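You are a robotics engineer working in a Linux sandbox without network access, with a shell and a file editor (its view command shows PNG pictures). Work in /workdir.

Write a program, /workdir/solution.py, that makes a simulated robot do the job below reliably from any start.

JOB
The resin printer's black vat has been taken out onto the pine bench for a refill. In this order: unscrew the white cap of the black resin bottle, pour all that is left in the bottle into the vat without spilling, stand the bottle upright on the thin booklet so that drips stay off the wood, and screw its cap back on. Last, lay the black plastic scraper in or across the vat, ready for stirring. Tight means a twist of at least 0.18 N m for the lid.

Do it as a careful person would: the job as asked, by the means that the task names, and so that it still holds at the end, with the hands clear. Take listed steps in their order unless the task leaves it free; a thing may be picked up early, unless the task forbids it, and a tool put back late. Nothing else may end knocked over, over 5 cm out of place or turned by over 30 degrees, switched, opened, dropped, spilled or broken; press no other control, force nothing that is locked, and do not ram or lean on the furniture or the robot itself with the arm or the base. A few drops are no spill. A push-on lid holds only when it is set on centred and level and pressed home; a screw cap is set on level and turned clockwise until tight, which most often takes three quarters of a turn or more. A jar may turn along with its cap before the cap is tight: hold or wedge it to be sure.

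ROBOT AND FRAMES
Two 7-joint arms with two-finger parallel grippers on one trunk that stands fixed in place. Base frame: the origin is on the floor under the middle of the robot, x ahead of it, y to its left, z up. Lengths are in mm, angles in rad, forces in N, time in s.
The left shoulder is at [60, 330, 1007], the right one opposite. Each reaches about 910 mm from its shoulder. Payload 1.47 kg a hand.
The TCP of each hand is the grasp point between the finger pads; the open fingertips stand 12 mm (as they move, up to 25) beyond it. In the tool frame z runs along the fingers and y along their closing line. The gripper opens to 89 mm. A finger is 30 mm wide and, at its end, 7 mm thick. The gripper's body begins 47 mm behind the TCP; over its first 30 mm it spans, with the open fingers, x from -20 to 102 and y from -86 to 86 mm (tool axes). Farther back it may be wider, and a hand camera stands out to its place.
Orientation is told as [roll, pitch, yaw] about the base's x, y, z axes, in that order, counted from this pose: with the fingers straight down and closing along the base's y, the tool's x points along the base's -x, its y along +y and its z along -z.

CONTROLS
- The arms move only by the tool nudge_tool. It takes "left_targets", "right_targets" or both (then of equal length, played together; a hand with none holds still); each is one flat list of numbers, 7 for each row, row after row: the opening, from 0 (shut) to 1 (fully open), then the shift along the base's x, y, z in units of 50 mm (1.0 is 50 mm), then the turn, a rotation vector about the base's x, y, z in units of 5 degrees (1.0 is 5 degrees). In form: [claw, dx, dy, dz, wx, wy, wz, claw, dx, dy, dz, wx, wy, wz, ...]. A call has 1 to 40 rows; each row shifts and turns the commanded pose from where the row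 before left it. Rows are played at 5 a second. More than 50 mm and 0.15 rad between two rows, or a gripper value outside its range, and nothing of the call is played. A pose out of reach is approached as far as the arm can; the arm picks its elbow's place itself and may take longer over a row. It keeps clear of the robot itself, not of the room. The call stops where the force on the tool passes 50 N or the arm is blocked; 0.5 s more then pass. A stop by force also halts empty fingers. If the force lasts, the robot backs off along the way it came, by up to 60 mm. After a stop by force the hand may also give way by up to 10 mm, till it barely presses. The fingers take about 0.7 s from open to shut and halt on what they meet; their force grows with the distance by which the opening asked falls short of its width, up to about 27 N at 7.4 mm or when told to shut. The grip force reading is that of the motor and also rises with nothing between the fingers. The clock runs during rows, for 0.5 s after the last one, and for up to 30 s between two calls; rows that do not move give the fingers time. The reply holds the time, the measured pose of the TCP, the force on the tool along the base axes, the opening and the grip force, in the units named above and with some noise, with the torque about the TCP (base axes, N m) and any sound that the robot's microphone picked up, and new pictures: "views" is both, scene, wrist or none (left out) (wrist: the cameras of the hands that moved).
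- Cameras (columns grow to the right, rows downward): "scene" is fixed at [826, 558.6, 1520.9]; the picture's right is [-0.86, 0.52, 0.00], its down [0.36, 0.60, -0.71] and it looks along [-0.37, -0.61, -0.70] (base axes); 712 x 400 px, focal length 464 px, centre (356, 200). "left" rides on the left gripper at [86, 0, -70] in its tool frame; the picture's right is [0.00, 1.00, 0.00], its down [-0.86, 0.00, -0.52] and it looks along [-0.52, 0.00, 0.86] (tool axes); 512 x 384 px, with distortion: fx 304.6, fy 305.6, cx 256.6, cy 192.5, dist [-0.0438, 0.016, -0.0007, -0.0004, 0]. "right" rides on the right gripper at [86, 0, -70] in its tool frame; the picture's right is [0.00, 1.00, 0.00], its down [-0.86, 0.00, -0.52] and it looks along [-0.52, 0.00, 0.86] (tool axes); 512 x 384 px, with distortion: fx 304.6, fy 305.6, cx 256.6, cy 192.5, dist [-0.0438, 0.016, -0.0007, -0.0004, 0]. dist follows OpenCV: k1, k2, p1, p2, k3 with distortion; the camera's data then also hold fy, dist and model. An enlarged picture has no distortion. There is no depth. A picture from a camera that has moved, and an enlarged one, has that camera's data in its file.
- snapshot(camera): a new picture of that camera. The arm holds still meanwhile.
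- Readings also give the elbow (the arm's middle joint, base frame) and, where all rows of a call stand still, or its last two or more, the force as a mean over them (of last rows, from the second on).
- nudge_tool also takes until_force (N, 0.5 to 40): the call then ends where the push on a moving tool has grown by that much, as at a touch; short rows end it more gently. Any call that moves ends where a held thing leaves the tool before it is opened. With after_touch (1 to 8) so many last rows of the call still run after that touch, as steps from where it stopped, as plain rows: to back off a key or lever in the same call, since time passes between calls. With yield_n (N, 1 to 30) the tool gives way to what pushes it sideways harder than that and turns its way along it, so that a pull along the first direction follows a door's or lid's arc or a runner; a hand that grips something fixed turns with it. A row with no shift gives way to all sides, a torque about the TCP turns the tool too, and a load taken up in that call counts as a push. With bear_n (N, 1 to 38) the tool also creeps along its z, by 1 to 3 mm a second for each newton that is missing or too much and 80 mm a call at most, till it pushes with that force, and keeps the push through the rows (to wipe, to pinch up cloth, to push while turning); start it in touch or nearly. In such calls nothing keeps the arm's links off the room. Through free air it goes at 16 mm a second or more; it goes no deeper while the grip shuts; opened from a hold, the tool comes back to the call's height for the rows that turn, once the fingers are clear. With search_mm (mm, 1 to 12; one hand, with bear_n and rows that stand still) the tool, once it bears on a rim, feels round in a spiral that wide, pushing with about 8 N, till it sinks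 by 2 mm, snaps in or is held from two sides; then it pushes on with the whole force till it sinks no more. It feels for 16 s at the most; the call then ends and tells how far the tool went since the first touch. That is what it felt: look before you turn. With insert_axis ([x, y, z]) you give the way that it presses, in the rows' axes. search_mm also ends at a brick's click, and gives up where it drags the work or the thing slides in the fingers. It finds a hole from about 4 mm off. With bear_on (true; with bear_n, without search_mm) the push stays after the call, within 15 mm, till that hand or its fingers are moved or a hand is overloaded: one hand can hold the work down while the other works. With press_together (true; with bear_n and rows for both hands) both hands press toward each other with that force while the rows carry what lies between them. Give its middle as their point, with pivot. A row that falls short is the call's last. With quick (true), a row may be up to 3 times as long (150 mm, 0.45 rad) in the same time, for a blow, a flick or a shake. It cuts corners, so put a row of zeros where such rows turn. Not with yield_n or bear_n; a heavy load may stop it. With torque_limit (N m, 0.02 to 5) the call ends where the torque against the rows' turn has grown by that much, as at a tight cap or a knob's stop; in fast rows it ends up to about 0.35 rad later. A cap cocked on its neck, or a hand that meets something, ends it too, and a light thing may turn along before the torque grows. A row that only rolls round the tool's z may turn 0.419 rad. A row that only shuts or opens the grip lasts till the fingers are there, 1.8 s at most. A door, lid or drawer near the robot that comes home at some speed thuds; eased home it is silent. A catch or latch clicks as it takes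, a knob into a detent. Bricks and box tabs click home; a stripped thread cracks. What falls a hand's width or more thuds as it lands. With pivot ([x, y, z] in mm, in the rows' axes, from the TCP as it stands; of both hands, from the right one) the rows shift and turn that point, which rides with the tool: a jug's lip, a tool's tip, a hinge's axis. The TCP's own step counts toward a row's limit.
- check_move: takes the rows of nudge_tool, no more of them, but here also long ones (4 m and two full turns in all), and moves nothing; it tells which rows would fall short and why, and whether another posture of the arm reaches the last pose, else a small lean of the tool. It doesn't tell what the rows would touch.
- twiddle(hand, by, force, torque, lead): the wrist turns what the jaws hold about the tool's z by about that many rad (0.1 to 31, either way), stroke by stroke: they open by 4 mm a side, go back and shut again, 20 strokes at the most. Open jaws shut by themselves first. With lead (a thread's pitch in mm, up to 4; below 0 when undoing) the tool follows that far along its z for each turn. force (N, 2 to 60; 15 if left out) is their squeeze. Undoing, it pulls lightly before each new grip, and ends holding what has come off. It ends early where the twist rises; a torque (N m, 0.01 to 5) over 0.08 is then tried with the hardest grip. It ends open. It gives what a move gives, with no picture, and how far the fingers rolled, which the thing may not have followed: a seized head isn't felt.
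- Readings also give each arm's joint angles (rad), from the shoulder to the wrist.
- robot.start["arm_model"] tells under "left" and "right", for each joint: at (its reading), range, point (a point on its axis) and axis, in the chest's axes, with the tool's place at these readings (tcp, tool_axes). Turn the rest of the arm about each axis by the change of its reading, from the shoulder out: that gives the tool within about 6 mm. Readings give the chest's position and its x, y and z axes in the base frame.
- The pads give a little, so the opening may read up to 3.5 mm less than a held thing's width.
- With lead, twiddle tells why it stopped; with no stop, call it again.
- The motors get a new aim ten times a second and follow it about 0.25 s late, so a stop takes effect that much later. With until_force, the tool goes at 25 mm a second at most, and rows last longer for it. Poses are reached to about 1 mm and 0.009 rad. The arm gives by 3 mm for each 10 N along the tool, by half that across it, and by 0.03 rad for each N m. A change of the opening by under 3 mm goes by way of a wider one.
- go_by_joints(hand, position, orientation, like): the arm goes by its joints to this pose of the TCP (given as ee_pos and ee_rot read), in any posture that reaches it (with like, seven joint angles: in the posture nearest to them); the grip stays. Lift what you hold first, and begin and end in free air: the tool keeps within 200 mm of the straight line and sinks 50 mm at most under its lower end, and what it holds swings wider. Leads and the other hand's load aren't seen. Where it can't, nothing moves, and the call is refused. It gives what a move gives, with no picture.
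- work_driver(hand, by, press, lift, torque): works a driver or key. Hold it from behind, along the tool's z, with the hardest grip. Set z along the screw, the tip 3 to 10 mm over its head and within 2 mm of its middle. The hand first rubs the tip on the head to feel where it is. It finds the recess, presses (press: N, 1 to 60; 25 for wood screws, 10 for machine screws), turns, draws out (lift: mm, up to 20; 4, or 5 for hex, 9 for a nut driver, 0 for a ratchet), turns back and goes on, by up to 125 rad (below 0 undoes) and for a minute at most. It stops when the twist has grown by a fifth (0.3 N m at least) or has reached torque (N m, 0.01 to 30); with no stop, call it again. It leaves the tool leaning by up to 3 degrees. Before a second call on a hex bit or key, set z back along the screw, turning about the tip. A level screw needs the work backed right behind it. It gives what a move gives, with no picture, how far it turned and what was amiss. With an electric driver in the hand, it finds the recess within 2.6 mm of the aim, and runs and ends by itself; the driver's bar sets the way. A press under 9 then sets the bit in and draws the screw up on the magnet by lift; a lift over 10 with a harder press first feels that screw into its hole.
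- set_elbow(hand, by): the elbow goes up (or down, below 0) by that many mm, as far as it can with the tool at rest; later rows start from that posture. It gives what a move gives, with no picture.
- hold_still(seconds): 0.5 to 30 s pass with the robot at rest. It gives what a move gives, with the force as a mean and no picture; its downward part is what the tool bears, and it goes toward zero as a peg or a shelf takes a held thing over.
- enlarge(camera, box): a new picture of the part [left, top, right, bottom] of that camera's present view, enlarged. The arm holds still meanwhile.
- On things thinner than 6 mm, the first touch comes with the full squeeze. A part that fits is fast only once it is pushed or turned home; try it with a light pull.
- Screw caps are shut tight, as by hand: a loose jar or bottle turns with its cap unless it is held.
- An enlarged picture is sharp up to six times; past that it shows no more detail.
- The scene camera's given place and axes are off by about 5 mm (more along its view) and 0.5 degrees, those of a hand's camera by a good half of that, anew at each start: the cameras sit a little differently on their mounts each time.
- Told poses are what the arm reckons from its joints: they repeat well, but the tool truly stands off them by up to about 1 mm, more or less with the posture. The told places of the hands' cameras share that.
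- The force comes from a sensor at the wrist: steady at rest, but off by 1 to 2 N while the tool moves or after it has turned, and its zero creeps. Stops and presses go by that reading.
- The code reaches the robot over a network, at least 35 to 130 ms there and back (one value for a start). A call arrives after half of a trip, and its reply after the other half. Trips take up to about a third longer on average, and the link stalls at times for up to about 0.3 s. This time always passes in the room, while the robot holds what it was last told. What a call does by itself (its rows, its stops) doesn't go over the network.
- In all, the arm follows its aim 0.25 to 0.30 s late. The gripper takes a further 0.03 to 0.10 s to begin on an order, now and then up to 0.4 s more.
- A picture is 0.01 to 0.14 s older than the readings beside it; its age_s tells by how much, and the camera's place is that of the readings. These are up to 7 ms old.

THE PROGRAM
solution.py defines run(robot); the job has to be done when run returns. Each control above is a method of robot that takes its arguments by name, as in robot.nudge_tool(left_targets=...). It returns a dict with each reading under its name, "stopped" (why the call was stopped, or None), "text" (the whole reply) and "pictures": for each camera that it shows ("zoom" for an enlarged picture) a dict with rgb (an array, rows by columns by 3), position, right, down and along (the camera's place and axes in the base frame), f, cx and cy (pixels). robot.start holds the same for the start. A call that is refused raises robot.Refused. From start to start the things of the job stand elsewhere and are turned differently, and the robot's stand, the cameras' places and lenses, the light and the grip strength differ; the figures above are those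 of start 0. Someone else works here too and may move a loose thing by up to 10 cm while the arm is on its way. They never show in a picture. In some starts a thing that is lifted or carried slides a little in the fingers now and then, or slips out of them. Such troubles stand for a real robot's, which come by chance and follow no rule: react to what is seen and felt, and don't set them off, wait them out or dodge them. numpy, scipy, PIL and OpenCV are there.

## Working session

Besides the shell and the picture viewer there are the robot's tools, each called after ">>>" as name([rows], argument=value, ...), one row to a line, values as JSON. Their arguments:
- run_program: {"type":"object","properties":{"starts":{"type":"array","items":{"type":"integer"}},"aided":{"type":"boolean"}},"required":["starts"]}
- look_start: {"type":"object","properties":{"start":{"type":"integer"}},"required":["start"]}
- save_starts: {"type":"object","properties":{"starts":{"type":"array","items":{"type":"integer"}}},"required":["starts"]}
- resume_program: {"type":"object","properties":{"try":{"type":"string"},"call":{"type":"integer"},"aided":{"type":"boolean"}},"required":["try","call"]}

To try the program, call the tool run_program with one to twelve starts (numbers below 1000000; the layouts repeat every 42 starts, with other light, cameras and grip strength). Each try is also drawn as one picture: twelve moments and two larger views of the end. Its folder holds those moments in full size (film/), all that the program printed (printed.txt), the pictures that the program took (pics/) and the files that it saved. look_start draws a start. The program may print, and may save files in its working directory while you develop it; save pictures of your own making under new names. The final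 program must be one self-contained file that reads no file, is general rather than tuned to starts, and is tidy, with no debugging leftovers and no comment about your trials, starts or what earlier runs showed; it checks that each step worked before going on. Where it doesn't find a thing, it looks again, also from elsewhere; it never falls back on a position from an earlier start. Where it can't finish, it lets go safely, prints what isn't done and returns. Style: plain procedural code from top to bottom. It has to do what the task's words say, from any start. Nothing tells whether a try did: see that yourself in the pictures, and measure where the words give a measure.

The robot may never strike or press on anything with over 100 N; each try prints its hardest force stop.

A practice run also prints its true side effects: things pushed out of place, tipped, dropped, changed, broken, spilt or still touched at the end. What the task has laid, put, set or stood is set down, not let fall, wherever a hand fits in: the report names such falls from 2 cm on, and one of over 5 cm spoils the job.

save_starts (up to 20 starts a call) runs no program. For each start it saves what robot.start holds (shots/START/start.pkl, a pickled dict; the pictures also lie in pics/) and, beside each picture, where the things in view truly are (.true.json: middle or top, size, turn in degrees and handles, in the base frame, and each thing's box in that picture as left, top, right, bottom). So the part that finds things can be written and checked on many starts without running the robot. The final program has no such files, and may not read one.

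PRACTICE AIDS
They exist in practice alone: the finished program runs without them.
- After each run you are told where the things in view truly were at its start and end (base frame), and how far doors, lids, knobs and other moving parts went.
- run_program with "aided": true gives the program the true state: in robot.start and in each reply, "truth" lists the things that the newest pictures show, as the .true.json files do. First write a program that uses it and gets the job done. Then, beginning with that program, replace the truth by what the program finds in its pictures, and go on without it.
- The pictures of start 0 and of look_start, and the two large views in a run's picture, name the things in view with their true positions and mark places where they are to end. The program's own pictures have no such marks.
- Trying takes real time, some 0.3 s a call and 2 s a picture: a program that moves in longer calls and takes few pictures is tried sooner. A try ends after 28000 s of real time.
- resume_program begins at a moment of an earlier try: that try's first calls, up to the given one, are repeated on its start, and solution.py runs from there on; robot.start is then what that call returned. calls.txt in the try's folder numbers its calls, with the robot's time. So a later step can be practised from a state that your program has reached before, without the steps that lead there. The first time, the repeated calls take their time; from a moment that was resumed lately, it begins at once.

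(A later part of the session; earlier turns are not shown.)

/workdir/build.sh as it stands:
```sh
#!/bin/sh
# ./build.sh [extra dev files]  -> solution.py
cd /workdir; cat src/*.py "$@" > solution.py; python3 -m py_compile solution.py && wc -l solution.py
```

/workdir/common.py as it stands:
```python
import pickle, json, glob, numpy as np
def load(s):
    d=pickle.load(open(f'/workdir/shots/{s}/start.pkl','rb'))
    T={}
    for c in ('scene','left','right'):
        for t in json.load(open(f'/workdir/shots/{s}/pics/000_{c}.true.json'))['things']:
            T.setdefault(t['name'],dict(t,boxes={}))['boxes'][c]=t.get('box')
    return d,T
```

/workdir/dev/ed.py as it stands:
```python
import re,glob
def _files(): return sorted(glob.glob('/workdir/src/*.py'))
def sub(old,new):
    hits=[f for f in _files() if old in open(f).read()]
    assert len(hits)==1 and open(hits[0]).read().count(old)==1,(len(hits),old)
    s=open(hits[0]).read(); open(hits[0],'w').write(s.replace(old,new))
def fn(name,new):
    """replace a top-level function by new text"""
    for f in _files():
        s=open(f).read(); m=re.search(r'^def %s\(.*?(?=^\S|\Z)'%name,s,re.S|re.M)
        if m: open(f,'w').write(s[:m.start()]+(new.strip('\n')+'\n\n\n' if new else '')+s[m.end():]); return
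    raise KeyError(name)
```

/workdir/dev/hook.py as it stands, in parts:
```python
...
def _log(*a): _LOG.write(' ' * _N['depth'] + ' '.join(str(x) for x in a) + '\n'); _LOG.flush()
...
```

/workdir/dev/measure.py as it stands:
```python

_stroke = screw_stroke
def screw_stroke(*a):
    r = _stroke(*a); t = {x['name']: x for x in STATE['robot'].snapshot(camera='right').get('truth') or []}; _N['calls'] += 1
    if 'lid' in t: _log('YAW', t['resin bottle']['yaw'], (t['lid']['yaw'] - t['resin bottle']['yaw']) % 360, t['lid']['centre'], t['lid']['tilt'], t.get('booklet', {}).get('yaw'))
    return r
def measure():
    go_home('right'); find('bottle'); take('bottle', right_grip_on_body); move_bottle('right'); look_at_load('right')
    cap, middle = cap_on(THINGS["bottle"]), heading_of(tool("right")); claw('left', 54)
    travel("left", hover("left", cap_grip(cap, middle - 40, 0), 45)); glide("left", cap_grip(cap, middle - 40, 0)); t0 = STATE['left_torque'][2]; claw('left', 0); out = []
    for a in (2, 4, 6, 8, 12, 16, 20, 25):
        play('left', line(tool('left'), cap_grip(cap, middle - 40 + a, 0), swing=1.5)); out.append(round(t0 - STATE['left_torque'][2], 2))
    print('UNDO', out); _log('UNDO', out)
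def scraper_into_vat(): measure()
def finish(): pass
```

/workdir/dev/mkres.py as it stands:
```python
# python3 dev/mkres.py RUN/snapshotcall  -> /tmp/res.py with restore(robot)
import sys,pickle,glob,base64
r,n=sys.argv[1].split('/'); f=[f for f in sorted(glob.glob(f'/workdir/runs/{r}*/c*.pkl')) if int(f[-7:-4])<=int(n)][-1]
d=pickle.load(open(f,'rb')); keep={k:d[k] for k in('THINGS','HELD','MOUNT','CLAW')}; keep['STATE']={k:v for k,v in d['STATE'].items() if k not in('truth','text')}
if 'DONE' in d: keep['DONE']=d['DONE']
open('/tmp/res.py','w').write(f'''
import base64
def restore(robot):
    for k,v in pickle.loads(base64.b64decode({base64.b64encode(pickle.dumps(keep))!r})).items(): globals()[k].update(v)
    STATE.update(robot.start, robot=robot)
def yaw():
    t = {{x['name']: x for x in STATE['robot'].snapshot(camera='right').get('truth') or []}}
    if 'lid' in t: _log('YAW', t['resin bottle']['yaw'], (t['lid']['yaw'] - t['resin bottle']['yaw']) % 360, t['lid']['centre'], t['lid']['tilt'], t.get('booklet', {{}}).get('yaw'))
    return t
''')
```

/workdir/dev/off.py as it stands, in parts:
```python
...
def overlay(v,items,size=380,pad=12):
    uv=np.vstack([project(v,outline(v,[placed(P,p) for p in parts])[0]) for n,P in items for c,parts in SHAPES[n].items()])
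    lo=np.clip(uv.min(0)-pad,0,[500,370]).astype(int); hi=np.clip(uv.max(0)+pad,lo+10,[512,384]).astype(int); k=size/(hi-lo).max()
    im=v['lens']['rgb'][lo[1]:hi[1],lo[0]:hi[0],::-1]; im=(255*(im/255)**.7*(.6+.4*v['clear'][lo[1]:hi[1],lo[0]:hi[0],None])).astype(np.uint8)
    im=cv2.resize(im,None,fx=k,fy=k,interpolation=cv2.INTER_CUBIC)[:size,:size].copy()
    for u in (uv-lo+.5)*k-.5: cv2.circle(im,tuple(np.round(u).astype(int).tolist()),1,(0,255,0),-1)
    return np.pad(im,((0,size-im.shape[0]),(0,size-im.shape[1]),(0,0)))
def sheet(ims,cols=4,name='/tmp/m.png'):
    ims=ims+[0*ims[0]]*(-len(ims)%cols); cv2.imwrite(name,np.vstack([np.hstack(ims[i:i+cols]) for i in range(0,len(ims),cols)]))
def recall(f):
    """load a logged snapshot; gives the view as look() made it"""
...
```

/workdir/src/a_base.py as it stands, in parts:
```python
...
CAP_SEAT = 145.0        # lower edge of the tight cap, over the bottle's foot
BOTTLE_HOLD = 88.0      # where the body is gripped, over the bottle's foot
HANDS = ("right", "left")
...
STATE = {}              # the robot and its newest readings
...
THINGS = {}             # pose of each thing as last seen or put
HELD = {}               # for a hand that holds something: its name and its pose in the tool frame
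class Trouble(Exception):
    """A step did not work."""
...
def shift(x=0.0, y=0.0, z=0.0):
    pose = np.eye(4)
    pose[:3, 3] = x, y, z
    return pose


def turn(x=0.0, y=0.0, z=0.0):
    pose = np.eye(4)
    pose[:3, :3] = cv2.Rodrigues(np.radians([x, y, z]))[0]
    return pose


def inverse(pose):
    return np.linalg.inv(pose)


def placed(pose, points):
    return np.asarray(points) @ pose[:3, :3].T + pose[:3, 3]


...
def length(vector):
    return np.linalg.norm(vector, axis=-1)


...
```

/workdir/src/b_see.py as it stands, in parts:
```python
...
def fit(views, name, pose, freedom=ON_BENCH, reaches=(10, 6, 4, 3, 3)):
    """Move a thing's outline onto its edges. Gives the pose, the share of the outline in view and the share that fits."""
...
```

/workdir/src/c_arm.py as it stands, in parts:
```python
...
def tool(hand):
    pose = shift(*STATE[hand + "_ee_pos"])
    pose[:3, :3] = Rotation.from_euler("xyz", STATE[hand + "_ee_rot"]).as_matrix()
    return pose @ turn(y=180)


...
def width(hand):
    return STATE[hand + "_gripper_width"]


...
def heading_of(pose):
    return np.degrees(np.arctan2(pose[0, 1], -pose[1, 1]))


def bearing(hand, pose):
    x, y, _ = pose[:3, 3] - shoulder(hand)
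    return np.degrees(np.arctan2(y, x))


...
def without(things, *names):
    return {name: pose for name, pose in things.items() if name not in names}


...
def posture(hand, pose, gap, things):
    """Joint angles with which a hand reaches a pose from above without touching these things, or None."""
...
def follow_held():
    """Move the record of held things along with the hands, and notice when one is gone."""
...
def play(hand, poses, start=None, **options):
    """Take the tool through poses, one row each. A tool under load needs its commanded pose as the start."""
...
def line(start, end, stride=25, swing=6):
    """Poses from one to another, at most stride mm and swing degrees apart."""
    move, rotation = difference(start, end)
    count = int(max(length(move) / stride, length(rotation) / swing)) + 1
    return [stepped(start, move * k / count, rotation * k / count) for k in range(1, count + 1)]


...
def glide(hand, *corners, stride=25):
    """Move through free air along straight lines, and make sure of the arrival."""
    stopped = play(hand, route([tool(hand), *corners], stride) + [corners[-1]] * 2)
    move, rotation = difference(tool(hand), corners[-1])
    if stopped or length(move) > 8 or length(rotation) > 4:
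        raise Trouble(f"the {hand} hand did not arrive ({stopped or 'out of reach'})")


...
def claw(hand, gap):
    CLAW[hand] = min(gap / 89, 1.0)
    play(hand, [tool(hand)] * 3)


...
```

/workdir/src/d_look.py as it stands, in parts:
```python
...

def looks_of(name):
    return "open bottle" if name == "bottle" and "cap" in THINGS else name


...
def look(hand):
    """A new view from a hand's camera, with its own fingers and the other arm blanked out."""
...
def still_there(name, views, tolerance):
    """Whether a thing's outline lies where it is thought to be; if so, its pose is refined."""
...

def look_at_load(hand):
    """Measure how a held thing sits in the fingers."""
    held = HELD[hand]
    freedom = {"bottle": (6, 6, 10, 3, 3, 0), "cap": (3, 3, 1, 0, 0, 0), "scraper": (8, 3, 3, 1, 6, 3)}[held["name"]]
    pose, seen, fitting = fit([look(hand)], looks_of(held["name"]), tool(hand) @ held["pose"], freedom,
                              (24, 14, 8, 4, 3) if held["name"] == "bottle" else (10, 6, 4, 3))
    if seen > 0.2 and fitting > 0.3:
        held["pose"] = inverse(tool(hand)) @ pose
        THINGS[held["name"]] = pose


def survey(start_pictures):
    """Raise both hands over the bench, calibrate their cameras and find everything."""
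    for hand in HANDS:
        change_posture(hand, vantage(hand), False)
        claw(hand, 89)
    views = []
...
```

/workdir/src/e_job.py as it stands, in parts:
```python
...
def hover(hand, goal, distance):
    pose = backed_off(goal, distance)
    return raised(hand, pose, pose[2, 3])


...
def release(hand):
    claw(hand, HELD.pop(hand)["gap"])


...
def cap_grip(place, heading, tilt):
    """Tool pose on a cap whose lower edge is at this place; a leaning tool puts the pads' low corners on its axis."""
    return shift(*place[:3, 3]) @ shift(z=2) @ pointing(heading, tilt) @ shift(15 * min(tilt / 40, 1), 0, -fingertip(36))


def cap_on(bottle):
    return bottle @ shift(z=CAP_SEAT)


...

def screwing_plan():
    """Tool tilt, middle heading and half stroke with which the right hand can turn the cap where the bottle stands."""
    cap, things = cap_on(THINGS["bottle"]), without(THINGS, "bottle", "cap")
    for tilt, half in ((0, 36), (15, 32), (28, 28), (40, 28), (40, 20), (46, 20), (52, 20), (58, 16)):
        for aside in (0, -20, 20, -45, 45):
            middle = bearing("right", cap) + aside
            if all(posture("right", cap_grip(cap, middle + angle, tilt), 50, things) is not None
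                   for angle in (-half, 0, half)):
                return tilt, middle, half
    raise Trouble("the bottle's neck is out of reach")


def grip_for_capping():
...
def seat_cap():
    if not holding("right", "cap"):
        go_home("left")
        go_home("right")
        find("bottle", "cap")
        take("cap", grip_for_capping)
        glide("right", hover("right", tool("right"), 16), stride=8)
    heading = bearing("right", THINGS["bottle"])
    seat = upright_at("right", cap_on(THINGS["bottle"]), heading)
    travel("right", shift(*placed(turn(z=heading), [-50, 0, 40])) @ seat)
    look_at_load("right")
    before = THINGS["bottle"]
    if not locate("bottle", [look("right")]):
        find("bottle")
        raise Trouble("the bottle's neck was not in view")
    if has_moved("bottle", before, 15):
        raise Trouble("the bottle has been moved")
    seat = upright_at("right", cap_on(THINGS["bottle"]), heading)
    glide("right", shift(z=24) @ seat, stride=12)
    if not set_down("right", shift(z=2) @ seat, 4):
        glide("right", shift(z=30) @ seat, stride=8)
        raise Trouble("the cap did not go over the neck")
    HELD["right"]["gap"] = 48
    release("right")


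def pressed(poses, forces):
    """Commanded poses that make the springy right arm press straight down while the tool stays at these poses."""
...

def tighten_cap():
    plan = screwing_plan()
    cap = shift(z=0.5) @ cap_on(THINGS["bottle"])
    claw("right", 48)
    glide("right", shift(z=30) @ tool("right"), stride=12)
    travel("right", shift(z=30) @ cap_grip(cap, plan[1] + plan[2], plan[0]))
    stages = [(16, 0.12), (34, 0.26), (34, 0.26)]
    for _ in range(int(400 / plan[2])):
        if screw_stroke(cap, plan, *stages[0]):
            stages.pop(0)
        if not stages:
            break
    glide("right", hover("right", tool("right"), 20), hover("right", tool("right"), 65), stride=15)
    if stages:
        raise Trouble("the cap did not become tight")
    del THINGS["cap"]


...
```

```bash
cd /workdir && T=1 ./lg 012_start7 108 150 | cut -c1-200
```

```text
 < True bottle <640,-174,784 h10 t0> ERR [1.3 0.4 0. ]
 < True cap <603,241,780 h2 t0> ERR [0.5 0.6 0. ]
 > take cap _
 [109] r <560,-230,1160 h15 t49> F[1.26,-0.27,-1.03] T[0.06,0.01,0.09] w70.1 
 [110] r <592,229,879 h47 t40> F[1.71,0.82,-1.0] T[0.01,0.12,0.1] w70.1 
 < True cap <603,241,780 h-2 t0> ERR [0.2 0.8 0. ]
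 [112] r <596,233,850 h46 t40> F[1.76,0.38,-0.94] T[0.01,0.11,0.11] w56.0 
 < True cap <603,241,780 h-1 t0> ERR [0.1 0.7 0. ]
 [114] r <600,238,809 h46 t40> F[0.0,0.2,0.3] T[-0.04,0.02,-0.01] w56.0 
 < True cap <603,241,780 h1 t0> ERR [0.2 0.5 0. ]
 [116] r <601,238,810 h47 t40> F[0.25,-0.03,0.44] T[0.01,0.04,0.03] w35.2 
 < cap <603,241,779 h1 t0> ERR [-0.6 0.6 -0.6] [-16.8 -0.1 25.7]
 < take right 
 [118] r <599,236,825 h47 t40> F[0.0,0.12,-0.03] T[0.0,0.03,0.01] w35.2 
 [119] r <590,-188,999 h15 t40> F[0.2,-0.67,-0.59] T[0.06,-0.02,0.04] w35.2 
 < cap <592,-188,969 h-31 t0> ERR [ 0.5 0.4 -1.1] truetilt 4 [-17.9 -0.3 24.1]
 < True bottle <640,-174,784 h-4 t0> ERR [ 1.1 -0.1 0. ]
 [122] r <638,-175,983 h15 t40> F[0.43,-0.49,-0.6] T[0.09,-0.04,0.06] w35.2 
 > set_down right <638,-175,961 h15 t40> 4
 [123] r <638,-175,983 h15 t40> F[0.3,-0.54,-0.69] T[0.08,-0.03,0.06] w35.2 
 [124] r <638,-174,962 h15 t40> F[0.2,0.4,1.5] T[0.03,0.05,0.0] w35.2 STOP 13 force on the
 < set_down True 
 [125] r <638,-174,963 h15 t40> F[-0.03,0.13,0.51] T[-0.01,0.05,0.0] w48.0 
> tighten_cap
 < screwing_plan (0,15.05,36) 
 [126] r <638,-174,962 h15 t40> F[0.03,0.06,0.33] T[-0.02,0.02,-0.01] w48.0 
 [127] r <638,-175,993 h15 t40> F[-0.03,-0.15,0.17] T[0.0,0.01,0.01] w48.0 
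 [128] r <640,-174,985 h51 t0> F[1.46,0.21,0.08] T[-0.11,0.23,0.01] w48.0 
 > screw_stroke <640,-174,930 h-4 t0> (0,15.05,36) 16 0.12
 [129] r <640,-174,955 h51 t0> F[1.71,0.6,-0.03] T[-0.13,0.26,0.0] w48.0 
 [130] r <640,-174,955 h51 t0> F[1.79,0.58,0.12] T[-0.13,0.25,0.0] w36.0 
 [131] r <640,-175,955 h51 t0> F[2.81,0.32,8.52] T[-0.04,0.18,-0.01] w36.0 
 [132] r <640,-176,955 h51 t1> F[3.6,0.4,15.7] T[0.08,0.13,0.0] w36.0 
 [133] r <640,-173,953 h-21 t1> F[1.2,2.8,14.9] T[0.26,-0.18,0.07] w35.2 
 [134] r <640,-175,954 h-21 t0> F[0.1,0.1,-0.5] T[-0.01,0.03,0.01] w35.2 
 [135] r <640,-174,954 h-21 t0> F[0.25,0.07,-0.75] T[0.02,0.04,0.01] w48.3 
 < screw_stroke False 
 YAW -20.0 196.0 [647.0,-176.0,940.0] 0 63.0
 > screw_stroke <640,-174,930 h-4 t0> (0,15.05,36) 16 0.12
 [137] r <640,-174,955 h51 t0> F[0.24,0.24,-0.1] T[-0.02,0.01,0.0] w48.3 
 [138] r <640,-174,956 h51 t0> F[0.21,0.15,-0.04] T[-0.02,0.01,0.0] w35.5 
 [139] r <640,-176,955 h51 t0> F[1.27,-0.52,8.58] T[0.09,-0.08,-0.01] w35.5 
 [140] r <640,-176,955 h51 t0> F[2.4,-0.4,15.8] T[0.1,-0.09,-0.02] w35.5 
 [141] r <640,-175,954 h-21 t1> F[2.2,0.7,14.7] T[0.25,-0.23,0.03] w35.2 
 [142] r <641,-175,954 h-21 t0> F[0.2,-0.4,-0.3] T[0.09,0.04,0.01] w35.2 
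 [143] r <641,-175,954 h-21 t0> F[0.11,-0.49,-0.45] T[0.07,0.0,0.01] w48.3 
 < screw_stroke False 
 YAW -27.0 130.0 [642.0,-182.0,940.0] 3 63.0
 > screw_stroke <640,-174,930 h-4 t0> (0,15.05,36) 16 0.12
 [145] r <639,-174,956 h51 t0> F[-0.07,-0.05,0.1] T[0.01,0.0,0.01] w48.3 
 [146] r <639,-174,956 h51 t0> F[0.08,-0.07,0.27] T[-0.03,0.02,0.0] w36.5 
 [147] r <639,-175,955 h51 t0> F[0.44,-0.18,8.93] T[-0.11,0.02,0.01] w36.5 
 [148] r <638,-175,955 h51 t0> F[0.8,-0.5,17.5] T[-0.23,-0.01,0.02] w36.5 
 [149] r <638,-175,955 h-21 t1> F[0.8,-1.9,16.6] T[0.02,0.19,0.03] w36.5 
 [150] r <639,-173,955 h-21 t1> F[0.1,-1.1,1.1] T[0.0,0.16,0.02] w36.5 
```

```bash
cd /workdir && cat > /tmp/e.py <<'EOF'
exec(open('/workdir/dev/ed.py').read())
fn('screwing_plan','''
def screwing_plan():
    """Tool tilt, middle heading and half stroke with which the right hand can turn the cap where the bottle stands."""
    cap, things = cap_on(THINGS["bottle"]), without(THINGS, "bottle")
    for tilt, half in ((40, 28), (40, 20), (46, 20), (52, 20), (58, 16), (28, 28)):
        for aside in (0, -20, 20, -45, 45):
            middle = bearing("right", cap) + aside
            if all(posture("right", cap_grip(cap, middle + angle, tilt), 54, things) is not None
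                   for angle in (-half, 0, half)):
                return tilt, middle, half
    raise Trouble("the bottle's neck is out of reach")
''')
fn('screw_stroke','''
def wrench():
    return np.array([STATE["right_mean force"], STATE["right_torque"]])


def press_down(grip, force):
    """Press the gripped bottle onto its foot so that the push runs through the foot's middle. Gives the sideways
    shift of the commanded pose, and the force to be commanded, that this takes."""
    unloaded, command, aside, asked = wrench(), grip, np.eye(4), force
    for left in range(4, -1, -1):
        start, command = command, aside @ pressed([grip], [asked])[0]
        if play("right", line(start, command, 8) + [command] * 3, start=start):
            raise Trouble("the right hand could not press on the cap")
        push, torque = wrench() - unloaded
        if push[2] < force / 3:
            raise Trouble("the fingers slide down the cap")
        moment = 1000 * torque + np.cross(tool("right")[:3, 3] - THINGS["bottle"][:3, 3], push)
        off_middle = np.array([-moment[1], moment[0]]) / push[2]
        _log('cop', off_middle, push[2])
        if not left or (length(off_middle) < 10 and abs(push[2] - force) < 3):
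            return aside, asked
        aside = shift(*np.clip(-0.07 * off_middle, -2, 2)) @ aside
        asked = force * np.clip(asked / push[2], 0.8, 1.5)


def unload(hand):
    """Raise a hand until it no longer presses down."""
    for _ in range(4):
        if STATE[hand + "_wrist_force"][2] > 5:
            play(hand, line(tool(hand), shift(z=0.5 * STATE[hand + "_wrist_force"][2]) @ tool(hand), 8))


def screw_stroke(plan, press, twist):
    """Turn the cap clockwise once, pressing the bottle onto the booklet to hold it. Tells whether the twist was met."""
    tilt, middle, half = plan
    if not still_there("bottle", [look("right")], 12):
        raise Trouble("the capped bottle is not between the fingers")
    cap = shift(z=0.5) @ cap_on(THINGS["bottle"])
    grips = [cap_grip(cap, middle + angle, tilt) for angle in np.arange(half, -half - 1, -4)]
    glide("right", cap_grip(cap, heading_of(tool("right")), tilt), grips[0])
    claw("right", 0)
    if abs(width("right") - 35.5) > 4:
        raise Trouble("the cap is not between the fingers")
    first = min(press, 22)
    aside, asked = press_down(grips[0], first)
    forces = np.minimum(first + 6 * np.arange(len(grips)), press) * asked / first
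    around = [aside @ pose for pose in pressed(grips, forces)]
    stopped = play("right", around[1:], start=around[0], torque_limit=twist)
    if not stopped:
        play("right", line(around[-1], grips[-1], 8), start=around[-1])
    unload("right")
    claw("right", 54)
    return bool(stopped) and "torque" in stopped
''')
fn('tighten_cap','''
def tighten_cap():
    plan = screwing_plan()
    stages = [(18, 0.12), (34, 0.3), (34, 0.3)]
    for _ in range(int(400 / plan[2])):
        if screw_stroke(plan, *stages[0]):
            stages.pop(0)
        if not stages:
            break
    glide("right", hover("right", tool("right"), 20), hover("right", tool("right"), 65), stride=15)
    if stages:
        raise Trouble("the cap did not become tight")
''')
sub('''    HELD["right"]["gap"] = 48
    release("right")
''','''    release("right")
    del THINGS["cap"]
''')
EOF
python3 /tmp/e.py && python3 dev/mkres.py 012_start7/121 && cat > /tmp/x.py <<'EOF'
def run(robot):
    restore(robot); HELD.clear(); del THINGS['cap']; claw('right',56); yaw()
    try: tighten_cap()
    except Trouble as e: print(e); return
    measure()
EOF
./build.sh dev/hook.py dev/measure.py /tmp/res.py /tmp/x.py
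```

```text
1403 solution.py
```

>>> resume_program(try="012_start7", call=125, aided=true)

```text
start 7: the program crashed; ended at 372 s after 77 calls; force stops 0; side effects: resin bottle is still touched; picture: runs/014_start7/film.png
truly, at the start (base frame, mm): resin bottle middle [597.0, 228.0, 859.0], turned 17.0 degrees; resin vat middle [620.0, 50.0, 795.0], turned 90.0 degrees; booklet middle [637.0, -177.0, 782.0], turned 64.0 degrees; plastic scraper middle [832.0, -141.0, 786.0], turned 139.0 degrees
truly, at the end (base frame, mm): resin bottle middle [659.0, 225.0, 860.0], turned 11.0 degrees; resin vat middle [620.0, 50.0, 795.0], turned 90.0 degrees; booklet middle [633.0, -177.0, 782.0], turned 63.0 degrees; plastic scraper middle [832.0, -141.0, 786.0], turned 139.0 degrees; lid middle [659.0, 223.0, 934.0], turned 12.0 degrees; plywood card middle [737.0, 372.0, 806.0], turned 1.0 degrees; plywood card middle [740.0, 373.0, 802.0], turned 1.0 degrees; plywood card middle [740.0, 373.0, 798.0], turned -1.0 degrees; plywood card middle [737.0, 372.0, 790.0], turned -1.0 degrees; plywood card middle [738.0, 371.0, 786.0], turned 0.0 degrees; wash and cure station mode dial middle [939.0, 150.0, 844.0], turned to -0.0 degrees (shut 0.0, open 70.0); wood block middle [735.0, 545.0, 817.0], turned -3.0 degrees; wooden tile middle [762.0, 543.0, 938.0], turned -8.0 degrees; resin printer print button middle [950.0, 410.0, 830.0], slid to -0.0 (shut 0.0, open 3.0); wooden tile middle [812.0, 536.0, 938.0], turned -8.0 degrees; wood block middle [795.0, 545.0, 825.0], turned -1.0 degrees
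truly, parts that move: wash and cure station door turns from 0 (shut) to 110 (open) degrees: 0 at the start, 0 to 0 on the way, 0 at the end; wash and cure station mode dial turns from 0 (shut) to 70 (open) degrees: -0 at the start, -0 to -0 on the way, -0 at the end; wash and cure station start button slides from 0 (shut) to 3 (open) mm: -0 at the start, -0 to -0 on the way, -0 at the end; wash and cure station power switch turns from -7 (shut) to 7 (open) degrees: -7 at the start, -7 to -7 on the way, -7 at the end; resin printer print button slides from 0 (shut) to 3 (open) mm: -0 at the start, -0 to -0 on the way, -0 at the end
Traceback (most recent call last):
  File "solution.py", line 1403, in run
    measure()
    ~~~~~~~^^
  File "solution.py", line 1382, in measure
    go_home('right'); find('bottle'); take('bottle', right_grip_on_body); move_bottle('right'); look_at_load('right')
                                                                          ~~~~~~~~~~~^^^^^^^^^
  File "solution.py", line 867, in move_bottle
    raise Trouble("the bottle did not come to stand on the bench")
<run_path>.Trouble: the bottle did not come to stand on the bench
```

```bash
cd /workdir && ./lg 014 0 999 | grep -v "> screw_stroke" | cut -c1-110 | grep -v "w54\|w53\|w55"
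```

```text
[1] r <638,-174,962 h15 t40> F[0.02,0.07,0.33] w56.0 
YAW -16.0 264.0 [647.0,-172.0,940.0] 0 64.0
> tighten_cap
 < screwing_plan (40,15.09,28) 
 < True bottle <648,-172,784 h20 t0> ERR [ 0.6 -0.1 0. ]
 [3] r <645,-175,959 h43 t40> F[-0.19,0.64,0.65] w56.0 
 [4] r <645,-175,959 h43 t40> F[-0.06,0.42,0.69] w35.2 
 [5] r <644,-176,959 h43 t40> F[1.21,1.2,11.05] w35.2 
 cop [-16.1 -10.9] 10.360000000000001
 [6] r <645,-176,959 h43 t40> F[0.75,1.04,15.35] w35.2 
 cop [-3.1 -4.9] 14.66
 [7] r <645,-176,959 h43 t40> F[0.5,0.87,15.58] w35.2 
 cop [-2.2 -4.9] 14.89
 [8] r <645,-175,959 h43 t40> F[-0.31,0.32,16.07] w35.2 
 cop [3.2 1.8] 15.38
 [9] r <645,-171,959 h-11 t40> F[0.2,-0.9,2.0] w35.2 STOP 14 torque grew by
 < screw_stroke True 
 YAW -17.0 211.0 [647.0,-172.0,940.0] 0 63.0
 < True bottle <648,-172,784 h14 t0> ERR [0.6 0.1 0. ]
 [14] r <644,-175,959 h43 t40> F[-0.35,0.28,0.03] w35.2 
 [15] r <644,-176,959 h43 t40> F[1.68,0.25,11.9] w35.2 
 cop [-19.6 -1. ] 11.870000000000001
 [16] r <644,-176,958 h43 t40> F[1.18,0.33,19.01] w35.2 
 cop [-7.4 0.4] 18.98
 [17] r <644,-176,958 h43 t40> F[0.19,0.08,19.61] w35.2 
 cop [-1.7 1.3] 19.58
 [18] r <642,-171,951 h-13 t39> F[1.2,-0.8,38.1] w34.7 
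 [19] r <644,-172,958 h-13 t40> F[0.1,-0.6,-0.9] w34.7 
 < screw_stroke False 
 YAW -18.0 159.0 [652.0,-173.0,939.0] 0 63.0
 ## MOVED resin bottle [647.0,-172.0,863.0] [652.0,-173.0,863.0] 0
 < True bottle <652,-172,784 h14 t0> ERR [0.4 0.8 0. ]
 [24] r <649,-174,959 h43 t40> F[-0.11,0.21,0.24] w35.2 
 [25] r <649,-175,959 h43 t40> F[1.75,0.66,13.42] w35.2 
 cop [-3.4 -0.1] 13.18
 [26] r <648,-176,959 h43 t40> F[1.48,0.86,21.57] w35.2 
 cop [-4.6 -5.2] 21.330000000000002
 [27] r <645,-171,951 h-13 t39> F[1.8,-1.7,36.1] w34.7 
 [28] r <649,-172,959 h-13 t40> F[0.2,-0.9,-0.9] w34.7 
 < screw_stroke False 
 YAW -20.0 107.0 [656.0,-172.0,939.0] 0 63.0
 ## MOVED resin bottle [652.0,-173.0,863.0] [656.0,-172.0,863.0] 0
 < True bottle <656,-171,784 h11 t0> ERR [-0.2 0.5 0. ]
 [33] r <653,-173,959 h43 t40> F[0.17,-0.45,-0.07] w35.2 
 [34] r <652,-174,958 h43 t40> F[2.18,-0.5,16.11] w35.2 
 cop [-9.6 -0.3] 16.18
 [35] r <652,-174,958 h43 t40> F[1.47,-0.82,22.19] w35.2 
 cop [-1.5 -0.6] 22.26
 [36] r <649,-170,950 h-13 t39> F[2.0,-0.3,31.6] w35.2 
 [37] r <652,-170,958 h-13 t40> F[0.4,-0.4,-0.8] w35.2 
 < screw_stroke False 
 YAW -21.0 55.0 [659.0,-171.0,938.0] 0 63.0
 < True bottle <660,-171,784 h6 t0> ERR [0.6 0.2 0. ]
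 [42] r <658,-173,959 h43 t40> F[-0.03,0.3,0.18] w35.2 
 [43] r <657,-174,959 h43 t40> F[1.7,0.53,17.59] w35.2 
 cop [-8.8 -3. ] 17.41
 [44] r <657,-174,959 h43 t40> F[1.53,0.26,23.23] w35.2 
 cop [-5.1 -0.7] 23.05
 [45] r <655,-170,958 h-11 t39> F[-0.3,-0.7,1.6] w35.2 STOP 14 torque grew by
 < screw_stroke True 
 YAW -25.0 6.0 [657.0,-171.0,938.0] 0 63.0
 < True bottle <658,-171,784 h8 t0> ERR [0.7 0.3 0. ]
 [50] r <655,-173,959 h43 t40> F[-0.2,-0.1,0.12] w35.5 
 [51] r <655,-174,959 h43 t40> F[1.57,0.52,17.93] w35.5 
 cop [-9.1 -6. ] 17.81
 [52] r <655,-174,959 h43 t40> F[1.65,0.34,21.9] w35.5 
 cop [-4.8 -5.4] 21.779999999999998
 [53] r <654,-173,956 h36 t40> F[0.0,0.5,-0.1] w35.2 STOP 3 torque grew by
 < screw_stroke True 
 YAW -25.0 1.0 [659.0,-170.0,938.0] 0 63.0
> find bottle
 < True bottle <659,-169,784 h0 t0> ERR [0.4 0.8 0. ]
> take bottle _
 [62] r <560,-220,1130 h28 t80> F[-2.2,0.1,1.46] w88.8 
 [63] r <568,-220,893 h29 t80> F[-1.87,0.01,1.14] w88.8 
 < True bottle <658,-169,784 h16 t0> ERR [-0.5 0.8 0. ]
 [65] r <607,-198,884 h29 t80> F[-1.73,-0.18,1.07] w88.8 
 < True bottle <659,-169,784 h20 t0> ERR [-0.2 0.6 0. ]
 [67] r <658,-168,872 h29 t80> F[-0.1,-0.3,0.0] w88.8 
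 < True bottle <659,-169,784 h16 t0> ERR [0.1 0.8 0. ]
 [69] r <659,-169,873 h29 t80> F[0.18,-0.22,-0.01] w70.7 
 < bottle <658,-170,784 h16 t1> ERR [ 0.3 -0.3 -0.3] [-87.8 0.3 14. ]
< take right 
< work_place <660,226,780 h0 t0> 
[71] r <658,-169,884 h29 t80> F[-0.06,-0.04,-0.59] w70.4 
< bottle <657,-170,795 h16 t1> ERR [-0. 0.9 11.4] [-87.8 0.3 14. ]
 [73] r <661,228,885 h57 t81> F[-0.19,0.67,-0.29] w68.8 
< bottle <661,227,796 h44 t0> ERR [ 0.9 1.5 12.4] truetilt 2 [-87.8 0.3 14. ]
> set_down right <660,227,869 h57 t81>
 [75] r <661,227,886 h57 t81> F[-0.34,0.65,-0.23] w68.8 
 [76] r <661,228,882 h57 t80> F[0.2,0.1,0.4] w68.8 STOP 5 force on the
< set_down False 
```

```bash
cd /workdir && A=1 ./lg 014 69 75 | cut -c1-110; cat > /tmp/t.py <<'EOF'
exec(open('/workdir/dev/off.py').read())
ims=[]
for f in ('014/70','014/72','014/74'):
    v=recall(f); ims.append(cv2.resize(v['lens']['rgb'][...,::-1],(507,380))); ims.append(np.pad(overlay(v,[('bottle',THINGS['bottle'])]),((0,0),(0,127),(0,0))))
sheet(ims[0::2]+ims[1::2],3)
EOF
python3 /tmp/t.py
```

```text
 [69] r <659,-169,873 h29 t80> F[0.18,-0.22,-0.01] w70.7 
 > look_at_load right
 [70] snap right
 < fit (<658,-170,784 h16 t1>,0.66,0.75) 
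 < bottle <658,-170,784 h16 t1> ERR [ 0.3 -0.3 -0.3] [-87.8 0.3 14. ]
< take right 
< work_place <660,226,780 h0 t0> 
[71] r <658,-169,884 h29 t80> F[-0.06,-0.04,-0.59] w70.4 
> look_at_load right
 [72] snap right
 < fit (<654,-171,798 h16 t2>,0.66,0.25) 
< bottle <657,-170,795 h16 t1> ERR [-0. 0.9 11.4] [-87.8 0.3 14. ]
> travel right <660,227,885 h57 t81>
 [73] r <661,228,885 h57 t81> F[-0.19,0.67,-0.29] w68.8 
> look_at_load right
 [74] snap right
 < fit (<661,224,798 h44 t1>,0.64,0.26) 
< bottle <661,227,796 h44 t0> ERR [ 0.9 1.5 12.4] truetilt 2 [-87.8 0.3 14. ]
> set_down right <660,227,869 h57 t81>
 [75] r <661,227,886 h57 t81> F[-0.34,0.65,-0.23] w68.8 
```

View /tmp/m.png

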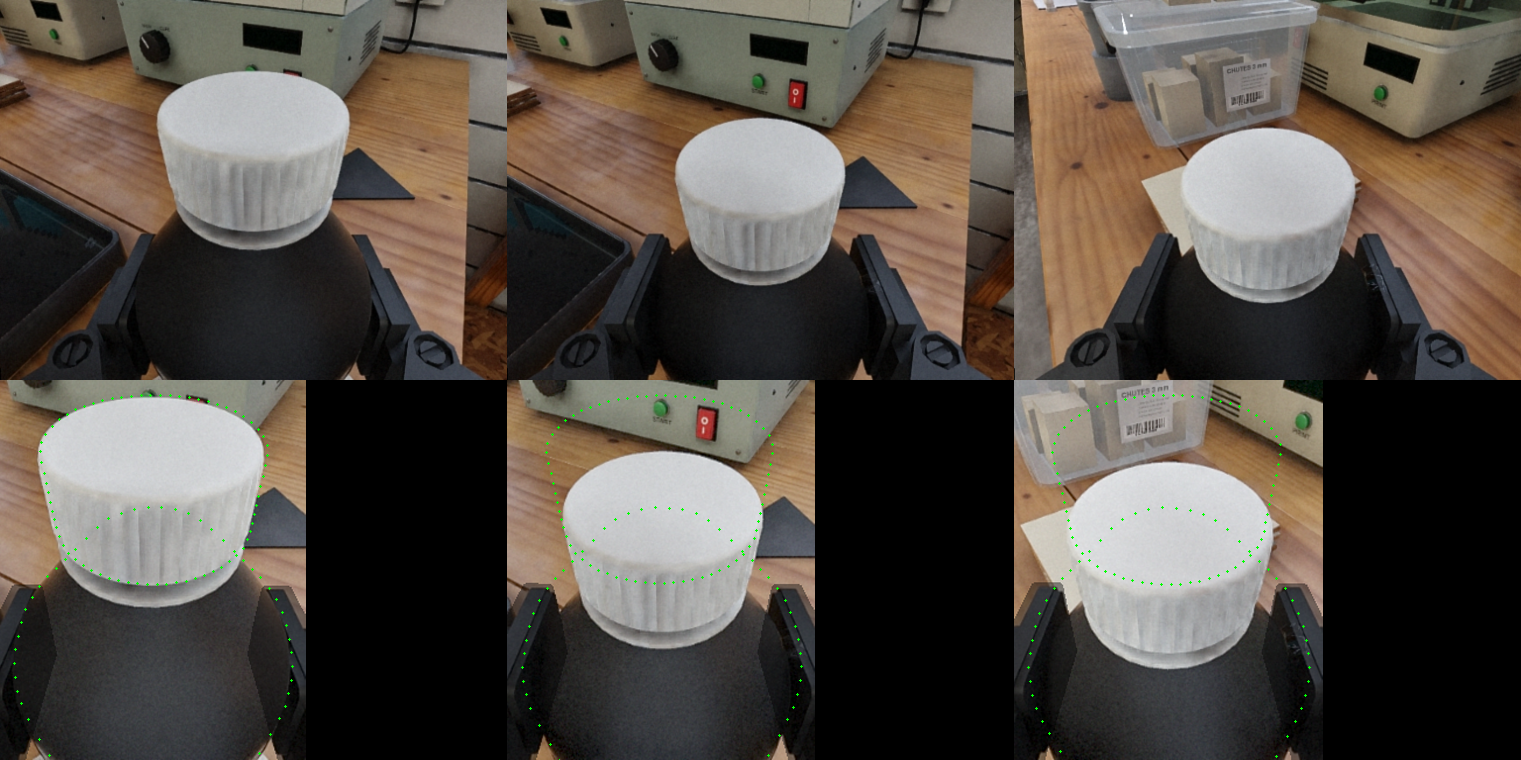

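```bash
cd /workdir
cat > /tmp/e.py <<'EOF'
exec(open('/workdir/dev/ed.py').read())
fn('unload','')
fn('press_down','''
def press_down(grip, force):
    """Press the gripped bottle onto its foot so that the push runs through the foot's middle. Gives the sideways
    shift of the commanded pose, and the force to be commanded, that this takes."""
    unloaded, command, aside, asked = wrench(), grip, np.eye(4), force
    for tries_left in range(4, -1, -1):
        start, command = command, aside @ pressed([grip], [asked])[0]
        if play("right", line(start, command, 8) + [command] * 3, start=start):
            raise Trouble("the right hand could not press on the cap")
        push, torque = wrench() - unloaded
        if push[2] < force / 4:
            raise Trouble("the fingers slide down the cap")
        moment = 1000 * torque + np.cross(tool("right")[:3, 3] - THINGS["bottle"][:3, 3], push)
        off_middle = np.array([-moment[1], moment[0]]) / push[2]
        if not tries_left or (length(off_middle) < 12 and abs(push[2] - force) < 3):
            return aside, asked + force - push[2]
        aside = shift(*np.clip(-0.07 * off_middle, -2, 2)) @ aside
        asked = min(asked + force - push[2], 1.8 * force)
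''')
fn('screw_stroke','''
def screw_stroke(tilt, headings, press, twist):
    """Turn the cap clockwise once, pressing the bottle onto the booklet to hold it. Tells whether the twist was met."""
    if not still_there("bottle", [look("right")], 14):
        raise Trouble("the capped bottle is not between the fingers")
    cap = shift(z=1) @ cap_on(THINGS["bottle"])
    grips = [cap_grip(cap, heading, tilt) for heading in headings]
    glide("right", cap_grip(cap, heading_of(tool("right")), tilt), grips[0])
    claw("right", 0)
    if abs(width("right") - CAP_WIDTH) > 4:
        raise Trouble("the cap is not between the fingers")
    first = min(press, 22)
    aside, asked = press_down(grips[0], first)
    around = [aside @ pose for pose in pressed(grips, asked + np.minimum(6 * np.arange(len(grips)), press - first))]
    stopped = play("right", around, start=AIM["right"], torque_limit=twist)
    if not stopped:
        play("right", line(around[-1], tool("right"), 8), start=around[-1])
    on_cap = tool("right")[2, 3] > grips[0][2, 3] - 6
    claw("right", 54)
    return bool(stopped) and "torque" in stopped and on_cap
''')
fn('tighten_cap','''
def tighten_cap():
    """Run the cap down in long, light strokes; where it stiffens, try it with short, hard ones."""
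    tilt, middle, half = screwing_plan()
    firm = 0
    for _ in range(int(450 / half)):
        if firm:
            met = screw_stroke(tilt, middle + np.arange(14, -15, -4), 30, 0.25)
        else:
            met = screw_stroke(tilt, middle + np.arange(half, -half - 1, -4), 18, 0.13)
        firm = firm + 1 if met else 0
        if firm == 3:
            return draw_back("right")
    raise Trouble("the cap did not become tight")
''')
fn('leave','''
def draw_back(hand):
    glide(hand, hover(hand, tool(hand), 20), hover(hand, tool(hand), 65), stride=15)


def leave(hand):
    release(hand)
    draw_back(hand)
''')
sub('''    shift of the commanded pose, and the force to be commanded, that this takes."""''','''    shift of the commanded pose, and the force to be commanded, that this takes."""''')
sub('''            return aside, asked + force - push[2]''','''            return aside, asked''')
sub('''play("right", around, start=AIM["right"], torque_limit=twist)''','''play("right", around[1:], start=around[0], torque_limit=twist)''')
sub('''BOTTLE_HOLD = 88.0 ''','''CAP_WIDTH = 35.5        # opening that is read with the cap in the fingers
BOTTLE_HOLD = 88.0 ''')
import glob
for f in glob.glob('/workdir/src/e_job.py'):
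    s=open(f).read().replace('35.5','CAP_WIDTH'); open(f,'w').write(s)
fn('look_at_load','''
def look_at_load(hand):
    """Measure how a held thing sits in the fingers, where it may have slid. Tells whether it was seen."""
    held, view = HELD[hand], look(hand)
    freedom, slides = IN_HAND[held["name"]]
    best = 0.3
    for slide in slides:
        pose, seen, fitting = fit([view], looks_of(held["name"]), THINGS[held["name"]] @ slide, freedom,
                                  (24, 14, 8, 4, 3) if held["name"] == "bottle" else (10, 6, 4, 3))
        if seen > 0.2 and fitting > best:
            best, held["pose"] = fitting, inverse(tool(hand)) @ pose
        if best > 0.55:
            break
    follow_held()
    return best > 0.3
''')
sub('''def looks_of(name):''','''# How far a fit may move a held thing, and the slides from which that fit is begun.
IN_HAND = {
    "bottle": ((6, 6, 10, 3, 3, 0), [shift(z=z) for z in (0, -8, -16, 8, -24, 16, -32)]),
    "cap": ((3, 3, 1, 0, 0, 0), [shift(z=z) for z in (0, -4, -8)]),
    "scraper": ((8, 3, 3, 1, 6, 3), [shift(40) @ turn(y=-angle) @ shift(-40) for angle in (0, 10, 20, 35)]),
}


def looks_of(name):''')
EOF
python3 /tmp/e.py && cat > /tmp/t.py <<'EOF'
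exec(open('/workdir/dev/off.py').read())
for f in ('014/70','014/72','014/74'):
    v=recall(f); print(look_at_load('right'), HELD['right']['pose'][:3,3], placed(THINGS['bottle'],[0,0,79])-STATE['true']['resin bottle']['centre'])
EOF
python3 /tmp/t.py
```

```text
True [-87.84   0.32  13.99] [ 0.28 -0.32 -0.34]
True [-99.64   0.27  14.3 ] [-1.    0.14 -0.32]
True [-100.76   -0.7    15.28] [-0.56 -0.23 -0.61]
```

```bash
cd /workdir && ./build.sh dev/hook.py
```

```text
1384 solution.py
```

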